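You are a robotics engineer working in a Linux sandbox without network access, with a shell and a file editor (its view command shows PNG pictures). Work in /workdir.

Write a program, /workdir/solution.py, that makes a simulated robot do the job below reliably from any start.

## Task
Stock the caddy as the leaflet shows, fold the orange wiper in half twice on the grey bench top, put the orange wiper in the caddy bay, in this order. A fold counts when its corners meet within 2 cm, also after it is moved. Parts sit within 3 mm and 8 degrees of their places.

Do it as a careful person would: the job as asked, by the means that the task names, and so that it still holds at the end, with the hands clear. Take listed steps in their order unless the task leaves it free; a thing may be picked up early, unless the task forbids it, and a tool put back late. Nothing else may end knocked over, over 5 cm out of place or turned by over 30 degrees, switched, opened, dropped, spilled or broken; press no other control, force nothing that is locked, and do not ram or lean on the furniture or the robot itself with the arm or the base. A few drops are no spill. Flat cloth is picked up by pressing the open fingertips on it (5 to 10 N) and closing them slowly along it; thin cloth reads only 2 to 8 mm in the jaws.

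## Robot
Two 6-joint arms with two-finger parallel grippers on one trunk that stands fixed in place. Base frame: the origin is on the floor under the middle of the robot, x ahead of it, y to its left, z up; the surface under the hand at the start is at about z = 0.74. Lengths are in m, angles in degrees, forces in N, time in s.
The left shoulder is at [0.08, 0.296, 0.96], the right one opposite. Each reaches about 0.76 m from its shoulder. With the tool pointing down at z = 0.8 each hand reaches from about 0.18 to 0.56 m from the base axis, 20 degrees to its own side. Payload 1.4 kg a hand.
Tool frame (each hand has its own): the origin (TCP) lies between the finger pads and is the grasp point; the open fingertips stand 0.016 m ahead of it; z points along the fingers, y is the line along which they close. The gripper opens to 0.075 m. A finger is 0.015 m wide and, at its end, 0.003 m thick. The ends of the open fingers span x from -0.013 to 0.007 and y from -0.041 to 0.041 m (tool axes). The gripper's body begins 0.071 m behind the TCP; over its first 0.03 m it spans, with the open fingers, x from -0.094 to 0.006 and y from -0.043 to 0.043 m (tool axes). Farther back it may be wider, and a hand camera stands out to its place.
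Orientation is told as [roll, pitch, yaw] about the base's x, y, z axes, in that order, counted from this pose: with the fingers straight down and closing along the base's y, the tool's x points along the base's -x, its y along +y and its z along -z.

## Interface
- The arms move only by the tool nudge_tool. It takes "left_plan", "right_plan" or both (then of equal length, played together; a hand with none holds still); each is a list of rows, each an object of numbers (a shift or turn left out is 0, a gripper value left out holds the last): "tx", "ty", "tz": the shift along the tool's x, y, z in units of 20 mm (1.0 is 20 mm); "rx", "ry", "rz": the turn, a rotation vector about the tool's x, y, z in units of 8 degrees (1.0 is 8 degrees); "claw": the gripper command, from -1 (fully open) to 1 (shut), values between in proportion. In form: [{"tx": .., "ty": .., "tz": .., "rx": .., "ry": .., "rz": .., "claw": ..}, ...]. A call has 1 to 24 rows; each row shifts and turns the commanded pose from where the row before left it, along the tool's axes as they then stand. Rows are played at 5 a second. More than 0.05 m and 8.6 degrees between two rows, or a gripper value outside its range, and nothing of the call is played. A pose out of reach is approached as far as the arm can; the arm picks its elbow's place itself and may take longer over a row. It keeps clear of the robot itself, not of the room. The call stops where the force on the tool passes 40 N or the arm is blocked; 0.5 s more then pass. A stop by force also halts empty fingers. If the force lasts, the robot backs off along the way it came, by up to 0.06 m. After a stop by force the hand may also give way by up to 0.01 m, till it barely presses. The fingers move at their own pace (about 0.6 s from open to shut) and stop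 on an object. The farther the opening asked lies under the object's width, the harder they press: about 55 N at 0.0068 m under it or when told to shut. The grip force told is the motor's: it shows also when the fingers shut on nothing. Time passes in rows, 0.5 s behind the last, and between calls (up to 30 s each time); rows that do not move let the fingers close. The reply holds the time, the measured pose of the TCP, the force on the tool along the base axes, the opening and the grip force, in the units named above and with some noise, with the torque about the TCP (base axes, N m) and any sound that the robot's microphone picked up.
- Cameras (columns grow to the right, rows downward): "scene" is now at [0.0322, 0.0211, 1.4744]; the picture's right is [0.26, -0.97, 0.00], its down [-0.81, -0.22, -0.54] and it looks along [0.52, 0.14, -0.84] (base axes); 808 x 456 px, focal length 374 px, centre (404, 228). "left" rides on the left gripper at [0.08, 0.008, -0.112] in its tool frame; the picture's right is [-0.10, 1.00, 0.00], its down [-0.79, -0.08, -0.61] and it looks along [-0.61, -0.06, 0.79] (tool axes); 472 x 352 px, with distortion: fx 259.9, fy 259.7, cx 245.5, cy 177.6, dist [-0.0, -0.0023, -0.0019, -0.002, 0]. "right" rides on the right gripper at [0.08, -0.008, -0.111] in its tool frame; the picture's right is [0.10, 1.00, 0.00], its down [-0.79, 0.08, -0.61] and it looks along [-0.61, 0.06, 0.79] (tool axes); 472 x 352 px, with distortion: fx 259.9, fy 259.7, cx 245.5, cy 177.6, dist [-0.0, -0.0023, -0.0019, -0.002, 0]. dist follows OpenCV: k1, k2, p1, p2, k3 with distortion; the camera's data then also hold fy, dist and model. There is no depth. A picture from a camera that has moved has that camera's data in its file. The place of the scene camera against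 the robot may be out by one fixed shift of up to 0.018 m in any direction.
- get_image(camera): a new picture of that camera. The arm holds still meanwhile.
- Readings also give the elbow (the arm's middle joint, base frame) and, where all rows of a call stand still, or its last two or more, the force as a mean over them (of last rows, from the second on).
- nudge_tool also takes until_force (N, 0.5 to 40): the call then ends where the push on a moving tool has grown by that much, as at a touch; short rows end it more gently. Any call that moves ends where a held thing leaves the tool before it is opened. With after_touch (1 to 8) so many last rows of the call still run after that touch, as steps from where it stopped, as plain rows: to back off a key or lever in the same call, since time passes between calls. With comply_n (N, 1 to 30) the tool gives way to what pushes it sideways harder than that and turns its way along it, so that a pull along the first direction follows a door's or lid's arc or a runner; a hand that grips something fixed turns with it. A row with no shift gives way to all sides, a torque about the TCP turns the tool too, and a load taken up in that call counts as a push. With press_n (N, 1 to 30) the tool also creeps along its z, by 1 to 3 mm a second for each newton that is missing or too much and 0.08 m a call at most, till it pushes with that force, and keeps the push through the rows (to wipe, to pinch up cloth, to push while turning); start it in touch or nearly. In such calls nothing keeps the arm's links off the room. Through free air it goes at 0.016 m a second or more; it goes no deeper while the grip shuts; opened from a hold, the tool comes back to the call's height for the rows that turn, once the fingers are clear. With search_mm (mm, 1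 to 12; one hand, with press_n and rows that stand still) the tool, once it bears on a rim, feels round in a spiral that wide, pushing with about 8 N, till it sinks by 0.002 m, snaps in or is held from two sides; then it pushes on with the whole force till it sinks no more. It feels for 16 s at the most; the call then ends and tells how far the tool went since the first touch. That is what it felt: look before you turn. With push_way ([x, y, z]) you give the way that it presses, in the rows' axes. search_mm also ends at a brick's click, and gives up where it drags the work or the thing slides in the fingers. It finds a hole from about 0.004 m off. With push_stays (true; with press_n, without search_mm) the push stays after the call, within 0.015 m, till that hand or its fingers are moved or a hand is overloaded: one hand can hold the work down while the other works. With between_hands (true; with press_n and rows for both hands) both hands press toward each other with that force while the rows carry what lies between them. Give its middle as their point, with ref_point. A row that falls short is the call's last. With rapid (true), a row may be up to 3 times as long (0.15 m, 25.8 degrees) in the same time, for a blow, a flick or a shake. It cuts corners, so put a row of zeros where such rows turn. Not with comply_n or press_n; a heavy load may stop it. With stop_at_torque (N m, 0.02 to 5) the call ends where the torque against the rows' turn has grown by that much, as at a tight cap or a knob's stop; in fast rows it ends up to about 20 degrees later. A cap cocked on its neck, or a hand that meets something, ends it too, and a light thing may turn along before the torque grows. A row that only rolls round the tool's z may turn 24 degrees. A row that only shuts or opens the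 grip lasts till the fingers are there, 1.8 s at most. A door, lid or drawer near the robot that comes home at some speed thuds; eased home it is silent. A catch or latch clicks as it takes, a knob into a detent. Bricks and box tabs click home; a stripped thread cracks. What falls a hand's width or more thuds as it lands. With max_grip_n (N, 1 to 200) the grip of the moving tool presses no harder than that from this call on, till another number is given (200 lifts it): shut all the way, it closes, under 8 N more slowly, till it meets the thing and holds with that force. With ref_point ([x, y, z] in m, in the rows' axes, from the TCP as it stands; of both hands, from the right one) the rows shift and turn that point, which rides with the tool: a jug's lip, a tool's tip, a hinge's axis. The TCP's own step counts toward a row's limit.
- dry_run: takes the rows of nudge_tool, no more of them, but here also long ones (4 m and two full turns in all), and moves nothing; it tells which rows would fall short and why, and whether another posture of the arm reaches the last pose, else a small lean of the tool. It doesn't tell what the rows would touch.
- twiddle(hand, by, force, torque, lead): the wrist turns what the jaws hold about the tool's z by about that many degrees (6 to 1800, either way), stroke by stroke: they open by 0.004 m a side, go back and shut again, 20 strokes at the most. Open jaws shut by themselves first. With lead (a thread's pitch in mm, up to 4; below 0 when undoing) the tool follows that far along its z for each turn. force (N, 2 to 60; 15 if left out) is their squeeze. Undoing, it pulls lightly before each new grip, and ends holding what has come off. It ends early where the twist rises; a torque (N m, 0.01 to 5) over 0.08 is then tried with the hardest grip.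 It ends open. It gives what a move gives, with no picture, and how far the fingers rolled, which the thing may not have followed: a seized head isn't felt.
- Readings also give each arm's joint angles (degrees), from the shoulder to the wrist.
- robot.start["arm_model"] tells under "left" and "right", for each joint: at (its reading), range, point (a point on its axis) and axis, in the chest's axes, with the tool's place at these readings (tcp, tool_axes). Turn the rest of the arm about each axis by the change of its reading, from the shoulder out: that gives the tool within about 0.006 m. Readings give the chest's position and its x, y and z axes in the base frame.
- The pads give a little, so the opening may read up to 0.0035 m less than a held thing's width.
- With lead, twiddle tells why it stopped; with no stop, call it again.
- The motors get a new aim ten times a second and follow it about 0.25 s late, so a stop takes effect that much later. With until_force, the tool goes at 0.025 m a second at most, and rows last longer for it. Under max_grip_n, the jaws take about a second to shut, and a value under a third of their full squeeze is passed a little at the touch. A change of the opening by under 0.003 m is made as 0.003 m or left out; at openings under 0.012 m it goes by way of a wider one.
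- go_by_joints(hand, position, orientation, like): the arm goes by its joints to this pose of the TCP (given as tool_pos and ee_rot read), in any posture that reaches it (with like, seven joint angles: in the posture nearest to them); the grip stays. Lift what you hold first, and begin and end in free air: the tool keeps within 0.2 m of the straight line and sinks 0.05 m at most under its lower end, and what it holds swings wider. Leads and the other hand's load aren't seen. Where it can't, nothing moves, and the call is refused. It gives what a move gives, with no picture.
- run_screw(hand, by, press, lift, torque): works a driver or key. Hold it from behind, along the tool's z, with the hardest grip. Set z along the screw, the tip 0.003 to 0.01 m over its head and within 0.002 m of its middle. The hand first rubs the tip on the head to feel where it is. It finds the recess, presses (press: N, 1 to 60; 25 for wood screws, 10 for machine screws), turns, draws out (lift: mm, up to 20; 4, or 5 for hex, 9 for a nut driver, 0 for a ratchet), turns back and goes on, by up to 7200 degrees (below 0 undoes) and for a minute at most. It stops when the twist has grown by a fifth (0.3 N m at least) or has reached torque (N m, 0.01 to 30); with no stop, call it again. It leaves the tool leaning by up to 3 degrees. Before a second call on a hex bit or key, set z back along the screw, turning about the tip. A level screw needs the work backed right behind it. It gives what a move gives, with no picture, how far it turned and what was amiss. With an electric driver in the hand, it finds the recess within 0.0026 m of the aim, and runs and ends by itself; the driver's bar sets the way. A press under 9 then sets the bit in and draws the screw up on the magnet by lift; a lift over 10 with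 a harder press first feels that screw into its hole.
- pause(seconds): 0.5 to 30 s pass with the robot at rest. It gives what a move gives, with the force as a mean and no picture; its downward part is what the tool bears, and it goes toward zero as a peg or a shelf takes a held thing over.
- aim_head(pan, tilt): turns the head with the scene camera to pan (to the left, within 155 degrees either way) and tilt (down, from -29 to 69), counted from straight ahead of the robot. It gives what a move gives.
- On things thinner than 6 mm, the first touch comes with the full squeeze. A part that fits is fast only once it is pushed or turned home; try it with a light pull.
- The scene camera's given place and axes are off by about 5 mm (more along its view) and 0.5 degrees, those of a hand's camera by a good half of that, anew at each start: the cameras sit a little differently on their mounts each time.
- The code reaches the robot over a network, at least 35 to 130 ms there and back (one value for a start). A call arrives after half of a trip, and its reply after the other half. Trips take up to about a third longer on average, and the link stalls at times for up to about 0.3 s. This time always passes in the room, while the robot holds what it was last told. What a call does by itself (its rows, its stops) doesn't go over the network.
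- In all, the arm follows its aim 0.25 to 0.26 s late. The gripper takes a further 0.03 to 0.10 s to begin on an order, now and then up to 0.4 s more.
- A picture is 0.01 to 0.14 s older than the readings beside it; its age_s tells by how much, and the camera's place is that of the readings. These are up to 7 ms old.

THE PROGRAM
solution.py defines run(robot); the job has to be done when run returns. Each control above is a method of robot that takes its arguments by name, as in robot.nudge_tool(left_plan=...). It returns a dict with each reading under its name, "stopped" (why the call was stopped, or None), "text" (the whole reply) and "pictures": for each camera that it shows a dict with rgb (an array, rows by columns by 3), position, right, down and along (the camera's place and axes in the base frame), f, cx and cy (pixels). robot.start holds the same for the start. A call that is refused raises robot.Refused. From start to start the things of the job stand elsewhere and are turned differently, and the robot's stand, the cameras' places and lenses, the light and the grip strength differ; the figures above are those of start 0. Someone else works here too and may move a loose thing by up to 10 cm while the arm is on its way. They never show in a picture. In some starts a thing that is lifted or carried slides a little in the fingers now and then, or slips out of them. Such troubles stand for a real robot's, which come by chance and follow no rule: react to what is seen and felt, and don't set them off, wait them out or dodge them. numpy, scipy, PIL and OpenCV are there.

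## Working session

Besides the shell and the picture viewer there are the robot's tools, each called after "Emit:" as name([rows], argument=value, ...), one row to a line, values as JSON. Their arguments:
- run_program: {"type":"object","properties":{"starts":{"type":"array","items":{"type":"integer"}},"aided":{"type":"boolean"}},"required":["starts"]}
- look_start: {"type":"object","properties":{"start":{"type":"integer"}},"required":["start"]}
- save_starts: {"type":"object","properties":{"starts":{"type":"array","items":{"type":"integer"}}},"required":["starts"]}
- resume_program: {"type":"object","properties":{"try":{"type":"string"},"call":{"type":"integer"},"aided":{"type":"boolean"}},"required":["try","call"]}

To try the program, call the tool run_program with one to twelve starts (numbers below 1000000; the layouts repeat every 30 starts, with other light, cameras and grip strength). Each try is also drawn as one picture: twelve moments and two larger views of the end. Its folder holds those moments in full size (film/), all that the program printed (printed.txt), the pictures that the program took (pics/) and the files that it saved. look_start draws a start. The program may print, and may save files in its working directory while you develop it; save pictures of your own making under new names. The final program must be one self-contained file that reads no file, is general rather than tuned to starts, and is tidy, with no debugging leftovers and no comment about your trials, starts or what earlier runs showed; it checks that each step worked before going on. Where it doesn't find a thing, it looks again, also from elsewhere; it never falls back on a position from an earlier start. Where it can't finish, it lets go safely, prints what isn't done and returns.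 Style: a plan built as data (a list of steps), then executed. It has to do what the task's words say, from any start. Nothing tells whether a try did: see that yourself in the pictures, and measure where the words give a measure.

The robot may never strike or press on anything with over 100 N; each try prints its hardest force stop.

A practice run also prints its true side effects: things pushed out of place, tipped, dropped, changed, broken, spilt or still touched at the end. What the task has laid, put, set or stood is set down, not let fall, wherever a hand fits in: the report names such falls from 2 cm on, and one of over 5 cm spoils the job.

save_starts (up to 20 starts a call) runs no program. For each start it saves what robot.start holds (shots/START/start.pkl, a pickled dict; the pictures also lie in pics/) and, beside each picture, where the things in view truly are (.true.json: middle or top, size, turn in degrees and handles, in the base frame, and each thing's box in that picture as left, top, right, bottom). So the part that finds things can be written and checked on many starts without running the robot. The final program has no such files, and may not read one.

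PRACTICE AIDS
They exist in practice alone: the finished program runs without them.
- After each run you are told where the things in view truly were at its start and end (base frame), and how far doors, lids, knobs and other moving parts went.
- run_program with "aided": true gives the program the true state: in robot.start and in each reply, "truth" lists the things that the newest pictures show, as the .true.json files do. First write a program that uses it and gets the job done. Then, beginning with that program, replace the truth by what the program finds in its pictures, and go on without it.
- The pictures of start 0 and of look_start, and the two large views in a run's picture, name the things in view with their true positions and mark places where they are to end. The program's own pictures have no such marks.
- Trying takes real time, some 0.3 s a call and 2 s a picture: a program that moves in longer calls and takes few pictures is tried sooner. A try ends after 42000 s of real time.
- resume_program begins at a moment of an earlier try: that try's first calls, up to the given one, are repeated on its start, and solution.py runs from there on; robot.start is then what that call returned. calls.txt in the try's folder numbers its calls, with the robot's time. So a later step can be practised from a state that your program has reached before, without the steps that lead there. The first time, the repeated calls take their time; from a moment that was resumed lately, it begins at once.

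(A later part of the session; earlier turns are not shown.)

```bash
cd /workdir/dev; cat src/66_folding.py; cat src/90_run.py
```

```text
# ---------------------------------------------------------------- folding the wiper

HALF_SIDE = WIPER_SIDE / 2
TAUT = 0.003
# For a number of plies: how deep their edge is gathered, how high the finger on them stands, and the weight on the fingers.
GATHERS = {1: (0.032, 0.0014, 4.5), 2: (0.036, 0.0038, 4.5), 4: (0.06, 0.0065, 5.0)}
# The patch of bench, along the edge and inward from the fingertips, that shows once all plies are gathered.
BARED = {2: Chart((-0.02, -0.024), (-0.005, -0.015), 0.002), 4: Chart((0.005, -0.055), (0.02, -0.043), 0.002)}
# Stations of a held edge: how far it is inward of its place, and how high.
DRAWING = [(0.292, 0.303), (0.231, 0.256), (0.165, 0.216), (0.099, 0.161), (0.05, 0.099), (0.017, 0.047), (0, 0.008)]
TRAILING = [(0.215, 0.165), (0.19, 0.128), (0.15, 0.112), (0.11, 0.095), (0.07, 0.068), (0.03, 0.035), (0, 0.012)]
# Stretches of the ways over the second fold and into the bay, each with the hand's roll, turn and lean at its end.
FLIPPING = [([(0.26, 0.05), (0.23, 0.088), (0.173, 0.11), (0.121, 0.1)], (35, 30, 15)),
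            ([(0.073, 0.067)], (50, 25, 10)),
            ([(0.046, 0.04), (0.029, 0.026), (0.021, 0.014)], (60, 0, 0))]
INTO_BAY = [([(0.14, 0.1), (0.12, 0.085), (0.095, 0.068), (0.07, 0.05), (0.044, 0.036)], (5, 0, 0)),
            ([(0.048, 0.026), (0.052, 0.016)], (30, 0, 0))]
# Stations of a corner that is shifted: the share of the shift that is still to go, and the height.
SHIFTING = [(-0.5, 0.03), (0, 0.03), (0, 0.012)]
END_GAP, CREEP, STOW_GAP = 0.03, 0.003, 0.06
CORNER_OPENING = 0.036
# Inward of the near edge and of the side: what a corner's shift loses in landing, the shift that
# bares the corner below, and for a number of plies the top corner's place from the lowest one.
LANDING, BARING, INSETS = (0.002, 0.003), (0.014, 0.01), {2: (0.001, 0.004), 4: (0.005, 0.004)}
# For one look after another: the miss of a corner that is good enough, and the miss that is past mending.
MISSES = [(0.008, 0.08), (0.008, 0.04), (0.009, 0.03), (0.011, 0.025), (0.012, 0)]


@dataclass
class Hem:
    """An edge of the wiper with a corner for each hand. The cloth lies ahead of it, or behind it if it is mirrored."""

    corners: dict
    mirrored: bool = False

    @classmethod
    def near(cls, outline, heading=180):
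        """The side of a four-sided outline that faces a heading."""
        return cls({hand: outline.frame[(outline.frame @ level(heading - 45 * side)).argmax()] for hand, side in SIDE.items()})

    @classmethod
    def running(cls, corner, heading, length, mirrored=False):
        return cls({"left": corner, "right": corner + length * level(heading)}, mirrored)

    @property
    def middle(self):
        return np.mean(list(self.corners.values()), 0)

    @property
    def length(self):
        return np.linalg.norm(self.corners["right"] - self.corners["left"])

    @property
    def along(self):
        return unit(self.corners["right"] - self.corners["left"])

    @property
    def inward(self):
        return np.cross(UP, self.along) * (-1 if self.mirrored else 1)

    def ways(self, hand):
        """The directions of the cloth's two edges from a corner."""
        return np.array([self.inward, SIDE[hand] * self.along])


def smooth_hem(outline, far, depth, within):
    """The near or far hem, if it has its full length and the cloth lies smooth for a depth behind it."""
    for left, right in permutations(outline.corners, 2):
        hem = Hem({"left": left.point, "right": right.point}, far)
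        offsets = (outline.points[outline.sure] - hem.middle) @ np.c_[hem.along, hem.inward]
        along, inward = offsets[offsets[:, 1] < depth].T
        flaws = [abs(hem.length - WIPER_SIDE), left.blunt, right.blunt, np.abs(np.minimum(HALF_SIDE - np.abs(along), inward)).max()]
        if hem.along[1] < -0.75 and max(flaws) < 0.1: dbg('hem', far, np.round(flaws, 3), round(outline.area / WIPER_SIDE**2, 2))  #dbg
        if hem.along[1] < -0.75 and max(flaws) < within:
            return hem


def near_hem(outline, within=0.02):
    return smooth_hem(outline, False, 0.04, within)


def gather(edge, inward, facing, plies):
    """A pinch that takes all plies at a point of an edge: one fingertip pins them, the other sweeps along the bench."""
    depth, rise, weight = GATHERS[plies]
    place = edge + (depth - 0.008) / 2 * inward + (BENCH_Z - WIPER_Z + 0.0008 + 0.33 * rise) * UP
    return Pinch(place, inward, depth + 0.008, inward * (depth + 0.008) / 2, facing, rise=rise, weight=weight)


def edge_gathers(hem, hand, inset):
    inside = SIDE[hand] * hem.along
    return [gather(hem.corners[hand] + (gap + inset) * inside, hem.inward, facing * inside, 1) for facing, gap in ((1, 0.006), (-1, 0.021))]


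def middle_pleats(line, hand):
    """Pleats that raise the end of a line across the cloth."""
    inside = SIDE[hand] * line.along
    return [Pinch(line.corners[hand] + gap * inside, level(heading_of(line.inward) + turn), facing=facing * inside, cost=(turn / 10) ** 2)
            for facing, gap in ((1, 0.01), (-1, 0.024)) for turn in (0, -15, 15, -30, 30) if facing == SIDE[hand]]


def hem_holds(room, hem, pinches_at):
    """Holds for both hands at the ends of an edge, or None."""
    if hem is None or min(corner[0] for corner in hem.corners.values()) < room.front + 0.008:
        return None
    holds, cost = best_holds(room, {hand: pinches_at(hem, hand) for hand in SIDE})
    dbg('chosen', cost, holds and [(round(h.heading), h.lean) for h in holds.values()])  #dbg
    return holds if cost < 40 else None


def ends_on(outline, line):
    """A line across the cloth, with its ends on the outline."""
    along, across = ((outline.points - line.middle) @ np.c_[line.along, line.inward]).T
    ends = {hand: along[(np.abs(across) < 0.015) & (side * along < 0)] for hand, side in SIDE.items()}
    return Hem({hand: line.middle + line.along * np.median(np.r_[each, 0]) for hand, each in ends.items()})


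def middle_line(room, outline):
    """The line across the middle of the open cloth, measured from the hem that trailed, and the holds for its ends; or None."""
    hem = room.trailed is not None and smooth_hem(outline, room.trailed == 0, HALF_SIDE + 0.02, 0.023)
    if hem:
        middle = ends_on(outline, Hem({hand: corner + HALF_SIDE * hem.inward - 0.014 * level(0) for hand, corner in hem.corners.items()}))
        holds = hem_holds(room, middle, middle_pleats)
        return holds and (middle, holds)


def lies_flat(rig, room, outline):
    """Whether the cloth lies open and square, where the hands can take it."""
    return bool(outline.area > 0.83 * WIPER_SIDE**2 and middle_line(room, outline))


def lies_halved(rig, room, outline, within=0.022):
    return bool(outline.misfit(HALF_SIDE + 0.005, WIPER_SIDE) < within and Hem.near(outline).length > 1.5 * HALF_SIDE)


def lies_stacked(rig, room, outline):
    return outline.misfit(HALF_SIDE, HALF_SIDE) < 0.04


def lies_in_bay(rig, room, outline):
    offsets = carry(np.linalg.inv(room.caddy), outline.points) - BAY_MIDDLE
    return np.abs(offsets[:, :2]).max() < BAY_HALF + 0.008 and lies_stacked(rig, room, outline)


def corner_offsets(outline, hem, corner, depth, within=0.025):
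    """How far inward of a hem's expected corner its edge and, for a depth, its side show; None for what is hidden."""
    offsets = (outline.points[outline.sure] - hem.corners[corner]) @ hem.ways(corner).T
    found = [None, None]
    for axis, last in enumerate((0.075, depth)):
        run = offsets[:, 1 - axis] - (found[0] or 0)
        near = (np.abs(offsets[:, axis]) < within) & (run > 0.006) & (run < last)
        if near.sum() > 10:
            found[axis] = np.median(offsets[near, axis])
    dbg('edge off', corner, found)  #dbg
    return found


def sight_edge(rig, edge, within=0.025, depth=0.045):
    """The edge with its corners where the hands' cameras show them."""
    corners = {}
    for hand, corner in edge.corners.items():
        across, along = corner_offsets(Outline(rig.look(hand), corner), edge, hand, depth, within)
        corners[hand] = corner + (across or 0) * edge.inward + (along or 0) * SIDE[hand] * edge.along
    return replace(edge, corners=corners)


def take_hem(rig, room, hem, holds, sighted=True):
    """Take an edge, sighted again from close by; tells the holds and where each lies from its corner, along the edge and inward."""
    if holds is None:
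        raise Trouble("the hands cannot take the wiper where it lies")
    hover_over(rig, room, holds, 0.04)
    seen = sight_edge(rig, hem) if sighted else hem
    holds = {hand: hold.moved(pose_of(seen.corners[hand] - hem.corners[hand])) for hand, hold in holds.items()}
    caught = pinch_up(rig, holds)
    again = {hand: hold.moved(pose_of(0.009 * SIDE[hand] * hem.along)) for hand, hold in holds.items() if hand not in caught}
    if again:
        hover_over(rig, room, again, 0.025)
        caught |= close_on(rig, again)
    holds = {hand: caught[hand] for hand in SIDE}
    offsets = {hand: (hold.pinch.at(0) - seen.corners[hand]) @ np.c_[seen.along, seen.inward] for hand, hold in holds.items()}
    return holds, {hand: offset - [SIDE[hand] * TAUT, 0] for hand, offset in offsets.items()}


def hinged(along):
    """The stiffness of hands that turn most easily about an edge."""
    return np.r_[6 - 5.5 * along[:2] ** 2, 3]


def tracks_over(place, offsets, stations):
    """Ways for both hands through stations: distances inward of their places on an edge, and heights."""
    return {hand: place.corners[hand] + offset @ [place.along, place.inward] + np.asarray(stations) @ [place.inward, UP] for hand, offset in offsets.items()}


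def axes_of(holds):
    return {hand: hold.axes for hand, hold in holds.items()}


def hang_and_lay(rig, room, hem, axes, offsets, place, stations):
    """Lift a held edge to the first station over a place and go through the others; tells the hands' axes for that place."""
    turn = turn_about_z(wrapped(heading_of(place.along) - heading_of(hem.along)))
    axes, tracks = {hand: turn[:3, :3] @ each for hand, each in axes.items()}, tracks_over(place, offsets, stations)
    carry_wiper(rig, room, {hand: track[0] for hand, track in tracks.items()}, axes, stiffness=hinged(unit(hem.along + place.along)))
    rig.look('scene'); W('hanging'); ST('hang')  #dbg
    lead_wiper(rig, room, {hand: track[1:] for hand, track in tracks.items()}, axes, stiffness=hinged(place.along))
    return axes


def open_along(rig, way, weight, opening=0.04, hands=SIDE):
    """Open the hands while they move along a way by half of their opening, and lift them."""
    [rig.look(hand) for hand in hands]; ST('down')  #dbg
    openings = line(0.003, opening, 8)
    rig.press({hand: [shifted(rig.arms[hand].pose, each / 2 * way) for each in openings] for hand in hands},
              dict.fromkeys(hands, [weight * (0.7 * way - UP)] * len(openings)), dict.fromkeys(hands, openings))
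    lift_off(rig, dict.fromkeys(hands, weight), 0.045)


def draw_back(rig, room, near, holds):
    """Hang the open cloth from its near hem and lay it out toward the robot."""
    place = Hem.running(working_corner(room) + [0.006, 0.015, 0], -92, WIPER_SIDE)
    holds, offsets = take_hem(rig, room, near, holds)
    axes = hang_and_lay(rig, room, near, axes_of(holds), offsets, place, DRAWING)
    ends = tracks_over(place, offsets, [0, BENCH_Z - WIPER_Z])
    touch_down(rig, {hand: at_tip(end, axes[hand]) for hand, end in ends.items()}, dict.fromkeys(SIDE, 3.0))
    open_along(rig, -place.inward, 3.0)
    room.trailed = 0


def turn_over(rig, room, near, holds, sighted=True):
    """Hang the open cloth from its near hem and lay it out away from the robot, so that the other hem comes near."""
    place = Hem.running(working_corner(room) + [0.31, -0.005, 0.012], -90, min(near.length + 0.025, WIPER_SIDE), mirrored=True)
    holds, offsets = take_hem(rig, room, near, holds, sighted)
    hang_and_lay(rig, room, near, axes_of(holds), offsets, place, DRAWING)
    let_go(rig, room)
    room.trailed = 180


def fold_first(rig, room, outline):
    """Lift the cloth by its middle line until the halves hang, and lay them down with their corners toward the robot."""
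    if not lies_flat(rig, room, outline):
        raise Trouble("the wiper does not lie flat")
    middle, holds = middle_line(room, outline)
    dbg_flat()  #dbg
    place = Hem.running(working_corner(room) + [0.15, -0.015, 0], -90, WIPER_SIDE, mirrored=True)
    holds, offsets = take_hem(rig, room, middle, holds, sighted=False)
    hang_and_lay(rig, room, middle, axes_of(holds), offsets, place, TRAILING)
    open_along(rig, -place.inward, 0.0)
    room.lowest, room.goes = {}, []


def corner_pleats(hem, corners):
    """Pleats along a hem that take the top ply alone, near its corners."""
    ways = {hand: SIDE[hand] * hem.along for hand in corners}
    return {hand: [Pinch(corner + 0.009 * hem.inward + (0.0105 + CORNER_OPENING / 2) * ways[hand], ways[hand], CORNER_OPENING,
                         ways[hand] * CORNER_OPENING / 2, hem.inward, weight=6.0)] for hand, corner in corners.items()}


def move_corners(rig, room, holds, shifts):
    """Pinch up corners of the top ply, shift them, and smooth the pleats out again."""
    hover_over(rig, room, holds, 0.025)
    holds = {hand: hold.moved(pose_of(shifts[hand])) for hand, hold in pinch_up(rig, holds).items()}
    if holds:
        tracks = {hand: hold.pinch.at(0) + np.array(SHIFTING) @ [shifts[hand], UP] for hand, hold in holds.items()}
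        lead_wiper(rig, room, tracks, axes_of(holds), step=0.012)
        weights, openings = dict.fromkeys(holds, 6.0), line(0.003, CORNER_OPENING + 0.004, 10)
        misses = touch_down(rig, {hand: hold.pose(0) for hand, hold in holds.items()}, weights)
        rig.press({hand: [shifted(hold.pose(0), misses[hand] - each / 2 * hold.pinch.way) for each in openings] for hand, hold in holds.items()},
                  {hand: [-3 * hold.pinch.way - weights[hand] * UP] * len(openings) for hand, hold in holds.items()},
                  dict.fromkeys(holds, openings))
        lift_off(rig, weights, 0.035)


def in_turns(rig, room, pinches):
    """Holds for the pinches: for both hands at once if there is room, else for one while the other is out of the way."""
    holds = len(pinches) == 2 and best_holds(room, pinches)[0]
    if holds:
        yield holds
        return
    for hand, some in pinches.items():
        park(rig, room, [other(hand)])
        yield choose_holds(room, {hand: some}, rig.arms[other(hand)].balls)


def sight_plies(rig, room, outline, hands, plies):
    """For the folded cloth's near corners: the top ply's corner and the outline's tip, from close by."""
    hem, found = Hem.near(Outline(outline.view, z=room.floor(outline.middle) + 0.001 * plies)), {}
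    for holds in in_turns(rig, room, corner_pleats(hem, {hand: hem.corners[hand] for hand in hands})):
        hover_over(rig, room, holds, 0.045, FULL_OPENING)
        found |= {hand: ply_corners(rig.look(hand), hem.corners[hand], hem.ways(hand)) for hand in holds}
    return found


def corner_to_move(room, hand, top, tip, ways, plies):
    """The top corner, or a middle one that sticks out beside it, and by how much it misses its place over the lowest."""
    apart = np.linalg.norm(tip - top)
    beyond = ways @ (room.lowest[hand] - tip) if plies > 2 and hand in room.lowest else None
    if apart > 0.006 and (beyond is None or beyond.max() < -0.003):
        room.lowest[hand] = tip
    if hand not in room.lowest:
        return top, BARING @ ways
    corner = tip if apart > 0.011 and beyond is not None and beyond.max() > 0.008 else top
    return corner, at_height(room.lowest[hand] + INSETS[plies] @ ways - corner, 0)


def match_corners(rig, room, outline, hands, plies):
    """Bring the folded cloth's near corners onto the lowest ones, which show below them or did so before."""
    hem = Hem.near(outline)
    for enough, too_much in MISSES:
        corners, misses = {}, {}
        seen = sight_plies(rig, room, outline, hands, plies)
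        for hand, (top, tip) in seen.items():
            corners[hand], misses[hand] = corner_to_move(room, hand, top, tip, hem.ways(hand), plies)
        worst = max(map(np.linalg.norm, misses.values()))
        dbg_plies(hem, seen, corners, misses, worst, room)  #dbg
        if worst < enough:
            return
        if worst > too_much:
            raise Spoilt("the wiper's corners do not meet")
        for holds in in_turns(rig, room, corner_pleats(hem, corners)):
            move_corners(rig, room, holds, {hand: misses[hand] + LANDING @ hem.ways(hand) for hand in holds})


def reopen(rig, room, outline):
    """Open the cloth that lies folded in half by the corners of its top ply."""
    hem = Hem({hand: top for hand, (top, _) in sight_plies(rig, room, outline, SIDE, 2).items()})
    turn_over(rig, room, hem, choose_holds(room, corner_pleats(hem, hem.corners)), sighted=False)


def side_edge(outline, hand):
    """The folded cloth's edge on a hand's side, from its near corner to its far one."""
    edge = Hem.near(outline, 90 * SIDE[hand])
    return Hem({"left": edge.corners[other(hand)], "right": edge.corners[hand]}, mirrored=hand == "left")


def sight_corner(rig, hand, edge, depth=0.045):
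    """The edge moved to where a hand's camera shows its near corner."""
    across, along = corner_offsets(Outline(rig.look(hand), edge.corners["left"], edge.middle[2]), edge, "left", depth)
    shift = (across or 0) * edge.inward + (along or 0) * edge.along
    return replace(edge, corners={each: point + shift for each, point in edge.corners.items()})


def rolled(axes, roll, turn=0, lean=0):
    """Axes of a hand that has rolled about the edge that it holds, its back toward the left, and then turned and leaned."""
    rolling = Rotation.from_rotvec(roll * level(heading_of(axes[:, 1]) + 90), degrees=True)
    return (Rotation.from_euler("zy", [turn, -lean], degrees=True) * rolling).as_matrix() @ axes


def slip_off(rig, hand, opening):
    """Open a hand with its lower finger at rest, and draw it back, out from under the edge that it held."""
    rig.look(hand); ST('down')  #dbg
    _, across, ahead = rig.arms[hand].pose[:3, :3].T
    rig.shift({hand: opening / 2 * across * np.sign(across[2])}, jaws={hand: opening}, rest=2)
    rig.shift({hand: -0.06 * ahead}, step=0.012)


def stays_behind(view, edge, plies):
    """Whether a ply still lies on the bench beside the fingers that have gathered an edge."""
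    places = at_height(tip_of(view.tool), edge.middle[2]) + BARED[plies].points(0)[..., :2] @ [edge.along, edge.inward]
    dbg_behind(view, places)  #dbg
    return view.sample(view.project(places), wiper_cover(view)).mean() > 0.4


def take_edge(rig, room, hand, edge, inset, plies):
    """Gather all plies of an edge at an inset from its near corner; tells the hand's axes and the inset as it came about."""
    pinch = gather(edge.corners["left"] + inset * edge.along, edge.inward, edge.along, plies)
    holds = choose_holds(room, {hand: [pinch]}, rig.arms[other(hand)].balls)
    hover_over(rig, room, holds, 0.04)
    seen = sight_corner(rig, hand, edge)
    ST('taking')  #dbg
    hold = close_on(rig, {hand: holds[hand].moved(pose_of(seen.middle - edge.middle))})[hand]
    tip = hold.pinch.at(0)
    if stays_behind(rig.look(hand), seen, plies):
        back = {hand: tip - 0.01 * seen.inward + np.outer([0.025, 0.012], UP)}
        lead_wiper(rig, room, back, {hand: rolled(hold.axes, 30 * SIDE[hand])}, stiffness=hinged(seen.along))
        slip_off(rig, hand, 0.035)
        raise Trouble("the fingers did not catch all plies")
    return hold.axes, (tip - seen.corners["left"]) @ seen.along


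def fold_second(rig, room, outline):
    """Take the doubled cloth's right end and bring it over onto the left one."""
    goal = side_edge(outline, "left")
    park(rig, room, ["left"])
    axes, inset = take_edge(rig, room, "right", side_edge(outline, "right"), END_GAP, 2)
    for stations, angles in FLIPPING:
        track = goal.corners["left"] + (inset + CREEP) * goal.along + np.array(stations) @ [goal.inward, UP]
        lead_wiper(rig, room, {"right": track}, {"right": rolled(axes, *angles)}, stiffness=hinged(goal.along), step=0.02, rest=2)
        if stations is not FLIPPING[-1][0]:
            goal = sight_corner(rig, "right", goal, 0.03)
    rig.settle({"right": at_tip(track[-1], rig.arms["right"].pose[:3, :3])}, within=0.003, tries=1)
    dbg('aims', goal.corners["left"], track[-1], tips(rig))  #dbg
    slip_off(rig, "right", 0.016)


def stow_wiper(rig, room, outline):
    """Hang the folded cloth from its open edge and lay it out in the bay from right to left."""
    edge = side_edge(Outline(outline.view, z=room.floor(outline.middle) + 0.002), "left")
    axes, inset = take_edge(rig, room, "left", edge, STOW_GAP, 4)
    ST('closed')  #dbg
    corner = at_height(carry(room.caddy, BAY_MIDDLE + [-HALF_SIDE / 2, HALF_SIDE / 2, 0]), BAY_Z)
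    place = Hem.running(corner, heading_of(room.caddy[:3, 0]), HALF_SIDE, mirrored=True)
    axes, end = rolled(axes, 0, heading_of(place.along) - heading_of(edge.along)), corner + inset * place.along
    carry_wiper(rig, room, {"left": end + 0.14 * place.inward + 0.15 * UP}, {"left": axes}, stiffness=hinged(place.along))
    for stations, angles in INTO_BAY:
        track = end + np.array(stations) @ [place.inward, UP]
        lead_wiper(rig, room, {"left": track}, {"left": rolled(axes, *angles)}, stiffness=hinged(place.along), step=0.02)
        rig.look('left'); ST('stage')  #dbg
    slip_off(rig, "left", 0.035)
    room.lowest = {}




# ---------------------------------------------------------------- the job


# The time on the robot's clock from which on a failed step is not tried again, and the same for a vital one.
PATIENCE = {False: 5000, True: 6000}


@dataclass
class Step:
    """A step of the job: how it is done, how its result is checked, and how the robot gets clear after trouble.

    A step that has spoilt the work goes back to the one named by back_to. When its tries or the
    time are used up, the job goes on without it, unless it is vital.
    """

    name: str
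    do: Callable
    check: Callable
    recover: Callable
    tries: int
    back_to: str = None
    vital: bool = False


def wiper_step(name, do, check, tries, **options):
    def act(rig, room):
        outline, room.wiper = room.wiper or look_over(rig, room), None
        do(rig, room, outline)

    def verify(rig, room):
        room.wiper = look_over(rig, room)
        return check(rig, room, room.wiper)

    return Step(name, act, verify, let_go, tries, **options)


def make_plan():
    spreading = "spread the wiper out"
    match_two, match_four = partial(match_corners, hands=SIDE, plies=2), partial(match_corners, hands=["left"], plies=4)
    stocking = [Step(f"put the {kind.name} into its socket", partial(stock, kind), partial(is_seated, kind), regain_parts, tries=6) for kind in KINDS]
    return [
        Step("find the parts", survey_room, lambda rig, room: not missing_kinds(room), regain_parts, tries=2),
        *stocking,
        Step("see that the caddy is stocked", survey_room, is_stocked, regain_parts, tries=3, back_to=stocking[0].name),
        Step("free the hands", free_hands, lambda rig, room: not room.held, regain_parts, tries=3),
        wiper_step(spreading, spread_wiper, lies_flat, tries=50, vital=True),
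        wiper_step("fold the wiper in half", fold_first, partial(lies_halved, within=0.045), tries=12, back_to=spreading, vital=True),
        wiper_step("match the corners of the first fold", match_two, lies_halved, tries=10, back_to=spreading),
        wiper_step("fold the wiper in half again", fold_second, lies_stacked, tries=10, back_to=spreading, vital=True),
        wiper_step("match the corners of the second fold", match_four, lies_stacked, tries=8, back_to=spreading),
        wiper_step("put the wiper into the bay", stow_wiper, lies_in_bay, tries=8, back_to=spreading, vital=True),
        wiper_step("match the corners in the bay", match_four, lies_in_bay, tries=6, back_to=spreading),
    ]


def attempt(action, rig, room):
    """What an action gives, or the trouble that it ran into."""
    try:
        return action(rig, room)
    except (Trouble, rig.robot.Refused, ValueError) as trouble:
        dbg_trouble(trouble)  #dbg
        print(f"Trouble: {trouble}")
        return Trouble(trouble)


def holds_good(step, rig, room):
    result = attempt(step.check, rig, room)
    return bool(result) and not isinstance(result, Trouble)


def execute(plan, rig, room):
    """Go through the plan, checking each step and repeating what has failed; tells the steps that are not done."""
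    names, failures, undone, index = [step.name for step in plan], Counter(), set(), 0
    while index < len(plan):
        step = plan[index]
        dbg_step(step, rig, room)  #dbg
        outcome = attempt(step.do, rig, room)
        if isinstance(outcome, Trouble):
            attempt(step.recover, rig, room)
        elif holds_good(step, rig, room):
            dbg_result(step, room, True)  #dbg
            undone.discard(step.name)
            index += 1
            continue
        dbg_result(step, room, False)  #dbg
        failures[step.name] += 1
        undone.add(step.name)
        if failures[step.name] >= step.tries or rig.time > PATIENCE[step.vital]:
            if step.vital:
                return [name for name in names if name in undone or name in names[index:]]
            index += 1
        elif step.back_to and not (type(outcome) is Trouble and failures[step.name] % 3 and holds_good(plan[index - 1], rig, room)):
            index = names.index(step.back_to)
    return [name for name in names if name in undone]


def get_bearings(rig, _=None):
    """Find the caddy and the room, and fit the arms and the scene camera to them."""
    rig.swing({hand: park_pose(hand) for hand in SIDE})
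    rig.take(rig.robot.aim_head(pan=0, tilt=HEAD_TILT))
    view = rig.look("scene")
    room = find_room(view, rig.arms)
    caddy = calibrate(rig, room)
    _D.caddy = caddy  #dbg
    view = rig.look("scene")
    rig.scene_error = fit_scene_camera(view, caddy, find_room(view, rig.arms).caddy)
    dbg_save("cal", sig=start_sig(rig.robot), caddy=caddy, arms={h: (a.errors, a.camera_error) for h, a in rig.arms.items()}, scene=rig.scene_error)  #dbg
    return replace(find_room(rig.look("scene"), rig.arms), caddy=caddy)


def run(robot):
    rig, plan = Rig(robot), make_plan()
    undone = [step.name for step in plan]
    for _ in range(3):
        room = attempt(get_bearings, rig, None)
        if not isinstance(room, Trouble):
            undone = execute(plan, rig, room)
            attempt(free_hands, rig, room)
            break
    print("Not done: " + "; ".join(undone) if undone else "The job is done.")
```

```bash
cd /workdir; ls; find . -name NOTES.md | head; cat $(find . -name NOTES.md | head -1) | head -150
```

```text
NOTES.md
dev
pics
runs
shots
solution.py
start0
view
./NOTES.md
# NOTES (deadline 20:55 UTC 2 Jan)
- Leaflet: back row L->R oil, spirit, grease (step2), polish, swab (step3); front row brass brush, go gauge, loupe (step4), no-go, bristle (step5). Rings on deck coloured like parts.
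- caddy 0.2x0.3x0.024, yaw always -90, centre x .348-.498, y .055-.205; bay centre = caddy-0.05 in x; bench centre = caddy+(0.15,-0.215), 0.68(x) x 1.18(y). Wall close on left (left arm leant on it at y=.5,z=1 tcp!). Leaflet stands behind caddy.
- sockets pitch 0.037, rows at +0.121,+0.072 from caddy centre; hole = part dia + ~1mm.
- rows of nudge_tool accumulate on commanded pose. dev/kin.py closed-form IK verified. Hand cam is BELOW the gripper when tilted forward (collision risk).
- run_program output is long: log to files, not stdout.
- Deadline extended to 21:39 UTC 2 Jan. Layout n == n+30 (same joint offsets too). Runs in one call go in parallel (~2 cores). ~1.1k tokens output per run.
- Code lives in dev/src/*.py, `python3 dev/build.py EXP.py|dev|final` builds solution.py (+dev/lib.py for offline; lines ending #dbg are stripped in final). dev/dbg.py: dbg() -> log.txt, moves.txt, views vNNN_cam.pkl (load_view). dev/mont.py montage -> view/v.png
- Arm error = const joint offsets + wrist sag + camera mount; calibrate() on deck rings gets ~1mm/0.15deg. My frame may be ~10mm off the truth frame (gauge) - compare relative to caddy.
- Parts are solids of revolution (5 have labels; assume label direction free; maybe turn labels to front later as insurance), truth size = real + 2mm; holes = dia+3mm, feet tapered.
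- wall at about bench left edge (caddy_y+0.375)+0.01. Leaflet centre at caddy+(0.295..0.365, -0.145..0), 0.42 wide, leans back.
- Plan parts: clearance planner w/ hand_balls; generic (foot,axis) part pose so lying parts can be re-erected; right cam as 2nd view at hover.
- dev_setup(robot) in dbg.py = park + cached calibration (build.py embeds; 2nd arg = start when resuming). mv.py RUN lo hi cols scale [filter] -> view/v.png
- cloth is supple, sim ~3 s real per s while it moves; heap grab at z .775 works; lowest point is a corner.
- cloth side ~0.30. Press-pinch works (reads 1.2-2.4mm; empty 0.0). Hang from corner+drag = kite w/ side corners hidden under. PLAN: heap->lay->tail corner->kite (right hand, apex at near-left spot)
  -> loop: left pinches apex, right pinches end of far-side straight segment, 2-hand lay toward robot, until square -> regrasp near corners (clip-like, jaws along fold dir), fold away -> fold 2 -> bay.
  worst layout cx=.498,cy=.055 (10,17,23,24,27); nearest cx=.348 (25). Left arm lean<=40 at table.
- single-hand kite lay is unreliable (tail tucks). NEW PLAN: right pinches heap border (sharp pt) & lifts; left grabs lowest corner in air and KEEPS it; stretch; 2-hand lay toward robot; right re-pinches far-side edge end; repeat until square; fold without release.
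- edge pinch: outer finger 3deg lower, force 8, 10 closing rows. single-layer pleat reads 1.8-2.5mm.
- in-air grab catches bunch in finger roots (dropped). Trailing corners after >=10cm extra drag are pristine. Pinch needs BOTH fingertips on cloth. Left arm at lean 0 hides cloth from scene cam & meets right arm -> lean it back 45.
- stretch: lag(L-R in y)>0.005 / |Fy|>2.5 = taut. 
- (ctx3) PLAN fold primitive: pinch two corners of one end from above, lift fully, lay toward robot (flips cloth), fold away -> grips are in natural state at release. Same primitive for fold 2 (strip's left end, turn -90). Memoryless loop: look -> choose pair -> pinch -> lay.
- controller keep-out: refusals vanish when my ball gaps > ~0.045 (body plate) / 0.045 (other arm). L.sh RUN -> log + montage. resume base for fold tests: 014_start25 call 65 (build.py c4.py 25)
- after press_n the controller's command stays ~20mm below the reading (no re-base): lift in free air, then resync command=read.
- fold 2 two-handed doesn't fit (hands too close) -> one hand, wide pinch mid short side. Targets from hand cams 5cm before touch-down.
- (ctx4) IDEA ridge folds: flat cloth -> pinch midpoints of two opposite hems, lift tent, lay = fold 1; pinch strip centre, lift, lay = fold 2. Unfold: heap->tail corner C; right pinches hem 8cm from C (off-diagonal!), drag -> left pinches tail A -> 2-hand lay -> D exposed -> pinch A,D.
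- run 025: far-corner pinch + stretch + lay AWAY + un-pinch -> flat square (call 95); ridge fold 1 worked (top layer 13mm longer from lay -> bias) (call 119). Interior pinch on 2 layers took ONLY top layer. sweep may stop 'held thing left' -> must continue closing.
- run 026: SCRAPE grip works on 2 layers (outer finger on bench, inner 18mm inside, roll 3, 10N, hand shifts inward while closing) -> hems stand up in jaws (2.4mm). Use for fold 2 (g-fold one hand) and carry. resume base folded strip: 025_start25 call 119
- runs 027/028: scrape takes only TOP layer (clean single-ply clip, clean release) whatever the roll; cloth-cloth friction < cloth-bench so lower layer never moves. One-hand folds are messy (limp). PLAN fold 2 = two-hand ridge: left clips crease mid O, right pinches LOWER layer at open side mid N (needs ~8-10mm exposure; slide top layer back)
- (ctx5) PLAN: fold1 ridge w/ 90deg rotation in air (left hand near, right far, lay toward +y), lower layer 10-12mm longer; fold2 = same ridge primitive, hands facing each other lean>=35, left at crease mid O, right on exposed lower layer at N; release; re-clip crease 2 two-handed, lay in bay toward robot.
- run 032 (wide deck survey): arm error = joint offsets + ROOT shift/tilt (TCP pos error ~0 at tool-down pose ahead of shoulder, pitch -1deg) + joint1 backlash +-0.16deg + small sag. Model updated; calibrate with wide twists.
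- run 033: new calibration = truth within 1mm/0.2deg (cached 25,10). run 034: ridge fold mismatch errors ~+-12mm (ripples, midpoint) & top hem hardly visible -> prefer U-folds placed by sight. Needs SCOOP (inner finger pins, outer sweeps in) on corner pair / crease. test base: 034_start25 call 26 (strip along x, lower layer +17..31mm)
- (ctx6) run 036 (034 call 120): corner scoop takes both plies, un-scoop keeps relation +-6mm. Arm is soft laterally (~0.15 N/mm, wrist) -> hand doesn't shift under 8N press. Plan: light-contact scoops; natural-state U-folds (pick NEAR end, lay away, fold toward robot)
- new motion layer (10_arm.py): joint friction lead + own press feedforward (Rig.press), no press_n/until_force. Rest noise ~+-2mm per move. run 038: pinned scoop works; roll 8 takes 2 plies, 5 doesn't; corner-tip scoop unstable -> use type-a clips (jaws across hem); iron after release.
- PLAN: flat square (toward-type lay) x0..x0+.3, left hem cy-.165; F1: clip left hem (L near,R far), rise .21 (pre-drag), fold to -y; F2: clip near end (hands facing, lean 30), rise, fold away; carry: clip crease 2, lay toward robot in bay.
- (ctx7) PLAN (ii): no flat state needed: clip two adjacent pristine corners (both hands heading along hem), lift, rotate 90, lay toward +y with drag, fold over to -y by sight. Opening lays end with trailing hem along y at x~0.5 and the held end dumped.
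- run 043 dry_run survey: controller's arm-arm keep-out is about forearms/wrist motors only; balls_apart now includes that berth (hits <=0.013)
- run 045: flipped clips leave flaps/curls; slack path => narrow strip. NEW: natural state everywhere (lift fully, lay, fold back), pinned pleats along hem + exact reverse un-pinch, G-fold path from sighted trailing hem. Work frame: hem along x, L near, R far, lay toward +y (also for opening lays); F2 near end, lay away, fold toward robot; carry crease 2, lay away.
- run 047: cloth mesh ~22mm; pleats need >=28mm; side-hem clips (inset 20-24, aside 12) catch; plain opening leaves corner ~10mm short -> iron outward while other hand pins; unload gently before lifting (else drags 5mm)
```

```bash
cd /workdir/dev; cat src/60_wiper.py src/62_handling.py
```

```text
# ---------------------------------------------------------------- seeing the wiper

WIPER_SIDE = 0.292
WIPER_Z = BENCH_Z + 0.002
WIPER_CHART = Chart((0.10, -0.85), (0.90, 0.40), 0.001)


def wiper_cover(view):
    """For each pixel the share that the wiper takes up."""
    red, green, blue = np.moveaxis(view.smooth + 5, -1, 0)
    orange = (red > 2.0 * blue) & (red > 1.45 * green) & (green > 1.27 * blue)
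    core = ndimage.binary_opening(orange, np.ones((4, 4)))
    if core.sum() < 250:
        raise Trouble("the wiper is not seen")
    warm = view.rgb[..., 1] - view.rgb[..., 2]
    usual = blurred(warm * core, 4) / np.maximum(blurred(core, 4), 1e-6)
    usual = np.where(ndimage.binary_dilation(core, iterations=12), usual, np.inf)
    return np.where(core, 1, np.clip(warm / np.maximum(usual, 0.5 * np.median(warm[core])), 0, 1)).astype(np.float32)


@dataclass
class Corner:
    """Where two straight stretches of an outline meet: their directions from there, their lengths."""

    point: np.ndarray
    ways: np.ndarray
    lengths: np.ndarray
    blunt: float
    index: int

    @property
    def angle(self):
        return np.degrees(np.arccos(self.ways[0] @ self.ways[1]))


def line_through(points):
    """The middle and direction of the line that fits points, and their greatest distance from it."""
    offsets = points - points.mean(0)
    way = np.linalg.svd(offsets, full_matrices=False)[2][0]
    return points.mean(0), way * np.sign(way @ offsets[-1]), np.abs(np.cross(offsets, way)[:, 2]).max()


def crossing(a, a_way, b, b_way):
    return a + a_way * np.cross(b - a, b_way)[2] / np.cross(a_way, b_way)[2]


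class Outline:
    """The wiper's outline as if it all lay at one height, counter-clockwise from above.

    With near, it is the outline of the piece that shows most around that point.
    """

    def __init__(self, view, near=None, z=WIPER_Z):
        self.view, pixels = view, view.project(WIPER_CHART.points(z))
        self.seen = ~cover(view, grow=3, arms=False)(WIPER_CHART.points(z))
        mask = (view.sample(pixels, blurred(wiper_cover(view), 0.5)) > 0.5) & self.seen
        around = True if near is None else np.linalg.norm(WIPER_CHART.points(near[2]) - near, axis=-1) < 0.07
        self.mask = ndimage.binary_fill_holes(largest_patch(mask, around))
        if self.mask.sum() < 1000:
            raise Trouble("the wiper is not on the bench")
        border = cv2.findContours(self.mask.astype(np.uint8), cv2.RETR_EXTERNAL, cv2.CHAIN_APPROX_NONE)[0][0]
        places = ndimage.gaussian_filter1d(WIPER_CHART.place(border[:, 0, ::-1]), 1.5, axis=0, mode="wrap")
        run = np.cumsum(np.linalg.norm(places - np.roll(places, 1, 0), axis=1))
        even = np.arange(0, run[-1], 0.001)
        self.points = np.c_[np.stack([np.interp(even, run, each) for each in places.T], 1), np.full(len(even), z)]
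        self.sure = WIPER_CHART.read(ndimage.minimum_filter(self.seen, 7), self.points) > 0.5
        self.sure &= ~cover(view)(self.points)
        self.area = self.mask.sum() * WIPER_CHART.cell**2
        self.middle = at_height(WIPER_CHART.place(np.argwhere(self.mask).mean(0)), z)

    def farthest(self, heading):
        return self.points[(self.points @ level(heading)).argmax()]

    def inward_at(self, tip):
        """The heading from a tip of the outline into the cloth."""
        gaps = np.linalg.norm(self.points - tip, axis=1)
        return heading_of(self.points[gaps < gaps.min() + 0.03].mean(0) - tip)

    @cached_property
    def depth(self):
        return ndimage.distance_transform_edt(self.mask) * WIPER_CHART.cell

    @cached_property
    def corners(self):
        before, after = (unit(np.roll(self.points, shift, 0) - self.points) for shift in (20, -20))
        bend = np.degrees(np.arctan2(np.cross(-before, after)[:, 2], -(before * after).sum(1)))
        corners = []
        for index in np.flatnonzero((bend == ndimage.maximum_filter1d(bend, 41, mode="wrap")) & (bend > 45)):
            sides = [(index + way * np.arange(8, 320)) % len(bend) for way in (1, -1)]
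            if not all(self.sure[side[5:22]].all() for side in sides):
                continue
            lengths = [max(n for n in range(20, 313, 4) if n == 20 or line_through(self.points[side[:n]])[2] < 0.004)
                       for side in sides]
            (a, a_way, _), (b, b_way, _) = (line_through(self.points[side[:min(n, 50)]]) for side, n in zip(sides, lengths))
            point = crossing(a, a_way, b, b_way)
            corners.append(Corner(point, np.array([a_way, b_way]), (np.array(lengths) + 8) / 1000,
                                  np.linalg.norm(self.points - point, axis=1).min(), index))
        return corners

    @cached_property
    def frame(self):
        """The corners of the four straight lines that fit best, counter-clockwise."""
        corners = np.c_[cv2.boxPoints(cv2.minAreaRect(self.points[:, :2].astype(np.float32))), [self.middle[2]] * 4]
        corners = corners[np.argsort(heading_of(corners - self.middle))]
        for reach in (0.04, 0.015, 0.008):
            lines = []
            for start, side in zip(corners, np.roll(corners, -1, 0) - corners):
                share = (self.points - start) @ side / (side @ side)
                near = (np.abs(share - 0.5) < 0.42) & (np.abs(np.cross(self.points - start, unit(side))[:, 2]) < reach)
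                lines.append(line_through(self.points[near])[:2] if near.sum() > 20 else (start, unit(side)))
            corners = np.array([crossing(*lines[k - 1], *lines[k]) for k in range(4)])
        return corners

    def misfit(self, length, width):
        """By how much the outline departs from a rectangle of this size."""
        sides = np.roll(self.frame, -1, 0) - self.frame
        lengths = np.linalg.norm(sides, axis=1)
        outside = np.cross(self.points[:, None] - self.frame, unit(sides))[..., 2].max(1)
        skew = abs(unit(sides[0] - sides[2]) @ (sides[1] - sides[3])) / 2
        dbg('misfit', lengths, round(outside.max(), 4), round(outside.min(), 4), round(skew, 4))  #dbg
        return max(min(np.abs(lengths - np.roll([length, width] * 2, k)).max() for k in (0, 1)),
                   outside.max(), -outside.min() / 2, skew / 2)


PLY_CHART = Chart((-0.03, -0.03), (0.09, 0.07), 0.00075)
# The steps in shade that mark a ply's edge, where it is straight and where it is wavy.
STRAIGHT_STEP, WAVY_STEP = 0.008, 0.018
# Along a ply's edge: the cost of a cell without a mark, the worth of one on the outline, the cost of a bend, the weight of the next cell.
UNMARKED, ON_RIM, BEND, FADING = 0.65, 0.13, 0.08, 0.99


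def edge_filter(angle):
    """A filter for sharp steps in shade across a line at an angle to the rows."""
    along, across = np.tensordot(turn_about_z(angle)[:2, :2], np.mgrid[-7:8, -7:8][::-1], 1)
    narrow, wide = (across * np.exp(-((across / width) ** 2 + (along / 2) ** 2) / 2) for width in (0.8, 1.6))
    return narrow / (narrow * across).sum() - wide / (wide * across).sum()


def ply_marks(shade):
    """How surely each cell lies on a step from shade to light that runs roughly along the rows."""
    slope = ndimage.gaussian_filter(shade, (1.1, 3.0), order=(1, 0))
    straight = (slope - ndimage.median_filter(slope, (9, 1))) / STRAIGHT_STEP
    wavy = np.max([cv2.filter2D(shade.copy(), -1, edge_filter(angle)) for angle in range(-40, 41, 20)], 0) / WAVY_STEP
    return np.maximum(np.clip(straight, 0, 0.88), np.clip(wavy, 0, 1))


def best_runs(gains):
    """For each cell the most that can be gained on a fairly straight way from there to the last column."""
    runs = gains.copy()
    for column in reversed(range(gains.shape[1] - 1)):
        ahead = FADING * runs[:, column + 1]
        runs[:, column] += np.maximum(ahead, ndimage.maximum_filter1d(ahead, 3) - BEND)
    return runs


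def ply_corners(view, corner, ways):
    """The top ply's corner near a corner of the folded wiper, and the tip of the outline that lies farthest from it.

    ways are the directions of the two edges from that corner. The top ply's edges run
    along the outline, or within it as sharp steps from shade to light.
    """
    offsets = PLY_CHART.points(0)[..., :2]
    places = corner + offsets @ ways
    pixels, hidden = view.project(places), cover(view, grow=3, arms=False)(places)
    cloth = largest_patch(ndimage.binary_fill_holes(view.sample(pixels, blurred(wiper_cover(view), 0.5)) > 0.5) & ~hidden)
    if cloth.sum() < 1500:
        raise Trouble("the wiper's corner is not seen")
    depth, shade = ndimage.distance_transform_edt(cloth | hidden), np.log(view.sample(pixels)[..., 0] + 20)
    scores = np.zeros(cloth.shape)
    for turned in (np.asarray, np.transpose):
        within, on_rim = ply_marks(turned(shade)) - UNMARKED, ON_RIM - 0.02 * (turned(depth) - 1)
        scores += turned(best_runs(np.select([turned(hidden), turned(depth) > 3.5, turned(depth) > 0], [0, within, on_rim], -1)))
    top = places[cloth][scores[cloth].argmax()]
    tips = [places[cloth][(offsets[cloth] @ shares).argmin()] for shares in ([1, 0.45], [0.45, 1])]
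    return top, max(tips, key=lambda tip: np.linalg.norm(tip - top))


# ---------------------------------------------------------------- handling the wiper

PLEAT_OPENING = 0.040
SHUT = 0.0
MOST_ROLL = 0.3
# Openings of the jaws: empty, the least with a good hold, the most with one ply, the most with any cloth.
EMPTY, THINNEST, ONE_PLY, THICKEST = 0.0002, 0.0008, 0.0031, 0.018


@dataclass
class Pinch:
    """A grip on flat cloth: the place between the open fingertips and the way from the first to the second.

    Fingertips that stand on the cloth draw its top ply into a pleat; on the bench astride a corner they
    gather all plies. The hand moves by drift while its fingers close. facing, if given,
    tells which way round the hand has to stand. The second fingertip stands higher than the first by rise.
    """

    place: np.ndarray
    way: np.ndarray
    opening: float = PLEAT_OPENING
    drift: np.ndarray = field(default_factory=lambda: np.zeros(3))
    facing: np.ndarray = None
    cost: float = 0.0
    rise: float = 0.0
    weight: float = 7.0

    def at(self, opening):
        return self.place + self.drift * max(1 - opening / self.opening, 0)

    def moved(self, motion):
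        turn = motion[:3, :3]
        return replace(self, place=carry(motion, self.place), way=turn @ self.way, drift=turn @ self.drift,
                       facing=None if self.facing is None else turn @ self.facing)


@dataclass
class Hold:
    """A pinch and the hand's heading and lean for it."""

    pinch: Pinch
    heading: float
    lean: float
    cost: float = 0.0

    @property
    def axes(self):
        return tool_axes(self.heading, self.lean)

    def pose(self, opening=FULL_OPENING):
        span = np.clip(opening + 0.003, 0.016, self.pinch.opening)
        roll = np.cross(self.pinch.way, UP) * min(self.pinch.rise / span, MOST_ROLL)
        return at_tip(self.pinch.at(opening), Rotation.from_rotvec(roll).as_matrix() @ self.axes)

    def moved(self, motion):
        return replace(self, pinch=self.pinch.moved(motion), heading=self.heading + heading_of(motion[:3, 0]))


def tips(rig, hands=SIDE):
    return {hand: tip_of(rig.arms[hand].pose) for hand in hands}


def holds_for(room, hand, pinch):
    """The ways in which a hand can take a pinch, each with the arm's balls there."""
    holds = [Hold(replace(pinch, facing=level(heading)), heading, lean, pinch.cost + (lean / 25) ** 2)
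             for heading in wrapped(heading_of(pinch.way) + np.array([-90, 90])) for lean in range(-20, 56, 5)
             if pinch.facing is None or pinch.facing @ level(heading) > -1e-6]
    poses = np.array([[hold.pose(), hold.pose(0), shifted(hold.pose(), 0.04 * UP)] for hold in holds])
    points, axes = poses[..., :3, 3], poses[..., :3, :3]
    fits = room.arms[hand].reaches(points, axes, 0.012, 5).all(1)
    twists = wrapped(heading_of(axes[..., 1]) - 90 - heading_of(points - arm_root(hand)))
    balls = [arm_balls(hand, points[:, k], axes[:, k], pinch.opening * (k != 1)) for k in range(poses.shape[1])]
    costs = crowding(np.min([room.clearance(each) for each in balls], 0), 0.015) + ((twists / 70) ** 4).max(1)
    return [(replace(holds[k], cost=holds[k].cost + costs[k]), [(middles[k], radii) for middles, radii in balls])
            for k in np.flatnonzero(fits & (costs < 100))]


def best_holds(room, pinches, idle=None):
    """The cheapest holds, out of several pinches for each hand, that keep the arms apart; and their cost.

    idle holds the balls of an arm that stays where it is.
    """
    options = [[option for pinch in some for option in holds_for(room, hand, pinch)] for hand, some in pinches.items()]
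    choices = [(sum(hold.cost for hold, _ in each), *zip(*each)) for each in product(*options)]
    best, least = None, 200
    for cost, holds, balls in sorted(choices, key=lambda choice: choice[0]):
        if cost < least:
            cost += crowding(min(map(balls_apart, balls[0], repeat(idle) if idle else balls[1])) - 0.012, 0.025)
        if cost < least:
            best, least = dict(zip(pinches, holds)), cost
    return best, least


def choose_holds(room, pinches, idle=None):
    holds, cost = best_holds(room, pinches, idle)
    if holds is None:
        raise Trouble("the hands cannot take the wiper where it lies")
    dbg('chosen', round(cost, 1), [(round(h.heading), h.lean, h.pinch.place[:2]) for h in holds.values()])  #dbg
    return holds


def hover_over(rig, room, holds, height, opening=None):
    travel(rig, room, {hand: shifted(hold.pose(), height * UP) for hand, hold in holds.items()},
           jaws={hand: opening or hold.pinch.opening for hand, hold in holds.items()})


def touch_down(rig, poses, weights):
    """Bring fingertips straight down until they press with their weights; returns how far off they are."""
    rig.settle({hand: shifted(pose, 0.009 * UP) for hand, pose in poses.items()}, within=0.002, step=0.02)
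    rig.press({hand: [shifted(pose, z * UP) for z in (0.006, 0.003, 0.001, 0, 0)] for hand, pose in poses.items()},
              {hand: [-share * weights[hand] * UP for share in (0, 0, 0, 0.5, 1)] for hand in poses})
    misses = {hand: tips(rig)[hand] - tip_of(pose) for hand, pose in poses.items()}
    dbg('touch', {hand: (np.round(1e3 * misses[hand], 1), rig.arms[hand].force) for hand in poses})  #dbg
    return {hand: np.clip(miss, (-0.01, -0.01, -0.004), (0.01, 0.01, 0.03)) for hand, miss in misses.items()}


def lift_off(rig, weights, height=0.025, opening=None):
    """Take the weights off the fingertips before they rise, so that they do not skid."""
    rises, shares = (0, 0, 0.003, 0.01, height), (0.6, 0.2, 0, 0, 0)
    rig.press({hand: [shifted(rig.arms[hand].pose, rise * UP) for rise in rises] for hand in weights},
              {hand: [-share * weight * UP for share in shares] for hand, weight in weights.items()},
              None if opening is None else dict.fromkeys(weights, [opening] * len(rises)))


def pinch_up(rig, holds):
    """Press the fingertips on the cloth, close them along it and lift; returns the holds that caught it, as they came about."""
    weights = {hand: hold.pinch.weight for hand, hold in holds.items()}
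    misses = touch_down(rig, {hand: hold.pose() for hand, hold in holds.items()}, weights)
    for until, push in ((0.014, 3.3), (SHUT, 1.6)):
        for _ in range(3):
            count = int(max(max(rig.arms[hand].opening for hand in holds) - until, 0) / 0.0036) + 1
            openings = {hand: line(rig.arms[hand].opening, until, count) for hand in holds}
            ways = {hand: [shifted(hold.pose(each), misses[hand]) if hold.pinch.drift.any() else hold.pose() for each in openings[hand]]
                    for hand, hold in holds.items()}
            forces = {hand: [push * unit(hold.pinch.drift) - weights[hand] * UP] * count for hand, hold in holds.items()}
            if not rig.press(ways, forces, openings):
                break
    lift_off(rig, weights, opening=SHUT)
    [rig.look(hand) for hand in holds]; W('closed')  #dbg
    dbg('closed', [rig.arms[hand].opening for hand in holds])  #dbg
    return {hand: hold.moved(pose_of(at_height(misses[hand], 0))) for hand, hold in holds.items()
            if THINNEST <= rig.arms[hand].opening < THICKEST}


def close_on(rig, holds):
    caught = pinch_up(rig, holds)
    if len(caught) < len(holds):
        raise Trouble("the fingers did not catch the wiper")
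    return caught


def lead_wiper(rig, room, tracks, ends, shares=None, step=0.025, **options):
    """Lead fingertips along equally long lists of points while the hands turn toward end axes."""
    wishes = {}
    for hand, track in tracks.items():
        start = rig.arms[hand].pose
        end = at_tip(track[-1], ends[hand])
        shares = line(0, 1, len(track)) if shares is None else shares
        wishes[hand] = [at_tip(point, turning(hand, start, end, share)) for point, share in zip(track, shares)]
    follow(rig, room, wishes, step=step, **options)
    if any(rig.arms[hand].opening < EMPTY for hand in tracks):
        raise Trouble("the wiper slipped out of the fingers")


def line(start, end, count):
    return np.linspace(start, end, count + 1)[1:]


def carry_wiper(rig, room, tops, axes, **options):
    """Lift the held cloth and bring the fingertips to their tops, turning it on the way."""
    starts = tips(rig, tops)
    first, last = (np.mean(list(each.values()), 0) for each in (starts, tops))
    shares = line(0, 1, 10)
    late, early = np.clip(1.6 * shares - 0.6, 0, 1), np.minimum(2 * shares, 1)
    across, up = (late, early) if last[2] > first[2] + 0.05 else (shares, shares**3)
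    middles = first + (last - first) * np.c_[across, across, up]
    tracks = {}
    for hand in tops:
        out, goal = starts[hand] - first, tops[hand] - last
        turns = heading_of(out) + wrapped(heading_of(goal) - heading_of(out)) * across
        spans = line(np.linalg.norm(out[:2]), np.linalg.norm(goal[:2]), len(shares))
        tracks[hand] = middles + level(turns) * spans[:, None] + shares[:, None] * goal[2] * UP
    lead_wiper(rig, room, tracks, axes, across, step=0.03, rest=3, **options)


def span_of(rig):
    return np.linalg.norm(np.subtract(*tips(rig).values()))


def park(rig, room, hands=SIDE):
    away = [hand for hand in hands if gap(rig.arms[hand].pose, park_pose(hand))[0] > 0.05]
    if away:
        travel(rig, room, {hand: park_pose(hand) for hand in away})


def look_over(rig, room):
    """The wiper's outline with the hands out of the way; where it does not show, the head looks round."""
    park(rig, room)
    outline = None
    for pan in (0, -25, 25):
        if pan:
            rig.take(rig.robot.aim_head(pan=pan, tilt=HEAD_TILT))
        with suppress(Trouble):
            outline = Outline(rig.look("scene"))
            break
    if pan:
        rig.take(rig.robot.aim_head(pan=0, tilt=HEAD_TILT))
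    if outline is None:
        raise Trouble("the wiper is not found")
    dbg_survey(outline)  #dbg
    if not pan and (room.floor(outline.points) == BENCH_Z).all():
        follow_caddy(rig, room, outline.view)
    return outline


def let_go(rig, room, hands=SIDE):
    """Bring held cloth down well within the bench's edge, open the hands and take them out of the way."""
    holding = {hand: tip for hand, tip in tips(rig, hands).items() if rig.arms[hand].opening < THICKEST and tip[2] > WIPER_Z + 0.035}
    with suppress(Trouble):
        if holding:
            inward = max(room.front + 0.15 - min(tip[0] for tip in holding.values()), 0) * level(0)
            tracks = {hand: [tip + inward / 2, *line(tip + inward, at_height(tip + inward, WIPER_Z + 0.02), 4)] for hand, tip in holding.items()}
            lead_wiper(rig, room, tracks, {hand: rig.arms[hand].pose[:3, :3] for hand in holding})
    rig.shift(dict.fromkeys(hands, 0.003 * UP), jaws=dict.fromkeys(hands, PLEAT_OPENING), rest=2)
    park(rig, room, hands)
```

```bash
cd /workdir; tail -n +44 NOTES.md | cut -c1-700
```

```text
(no output)
```

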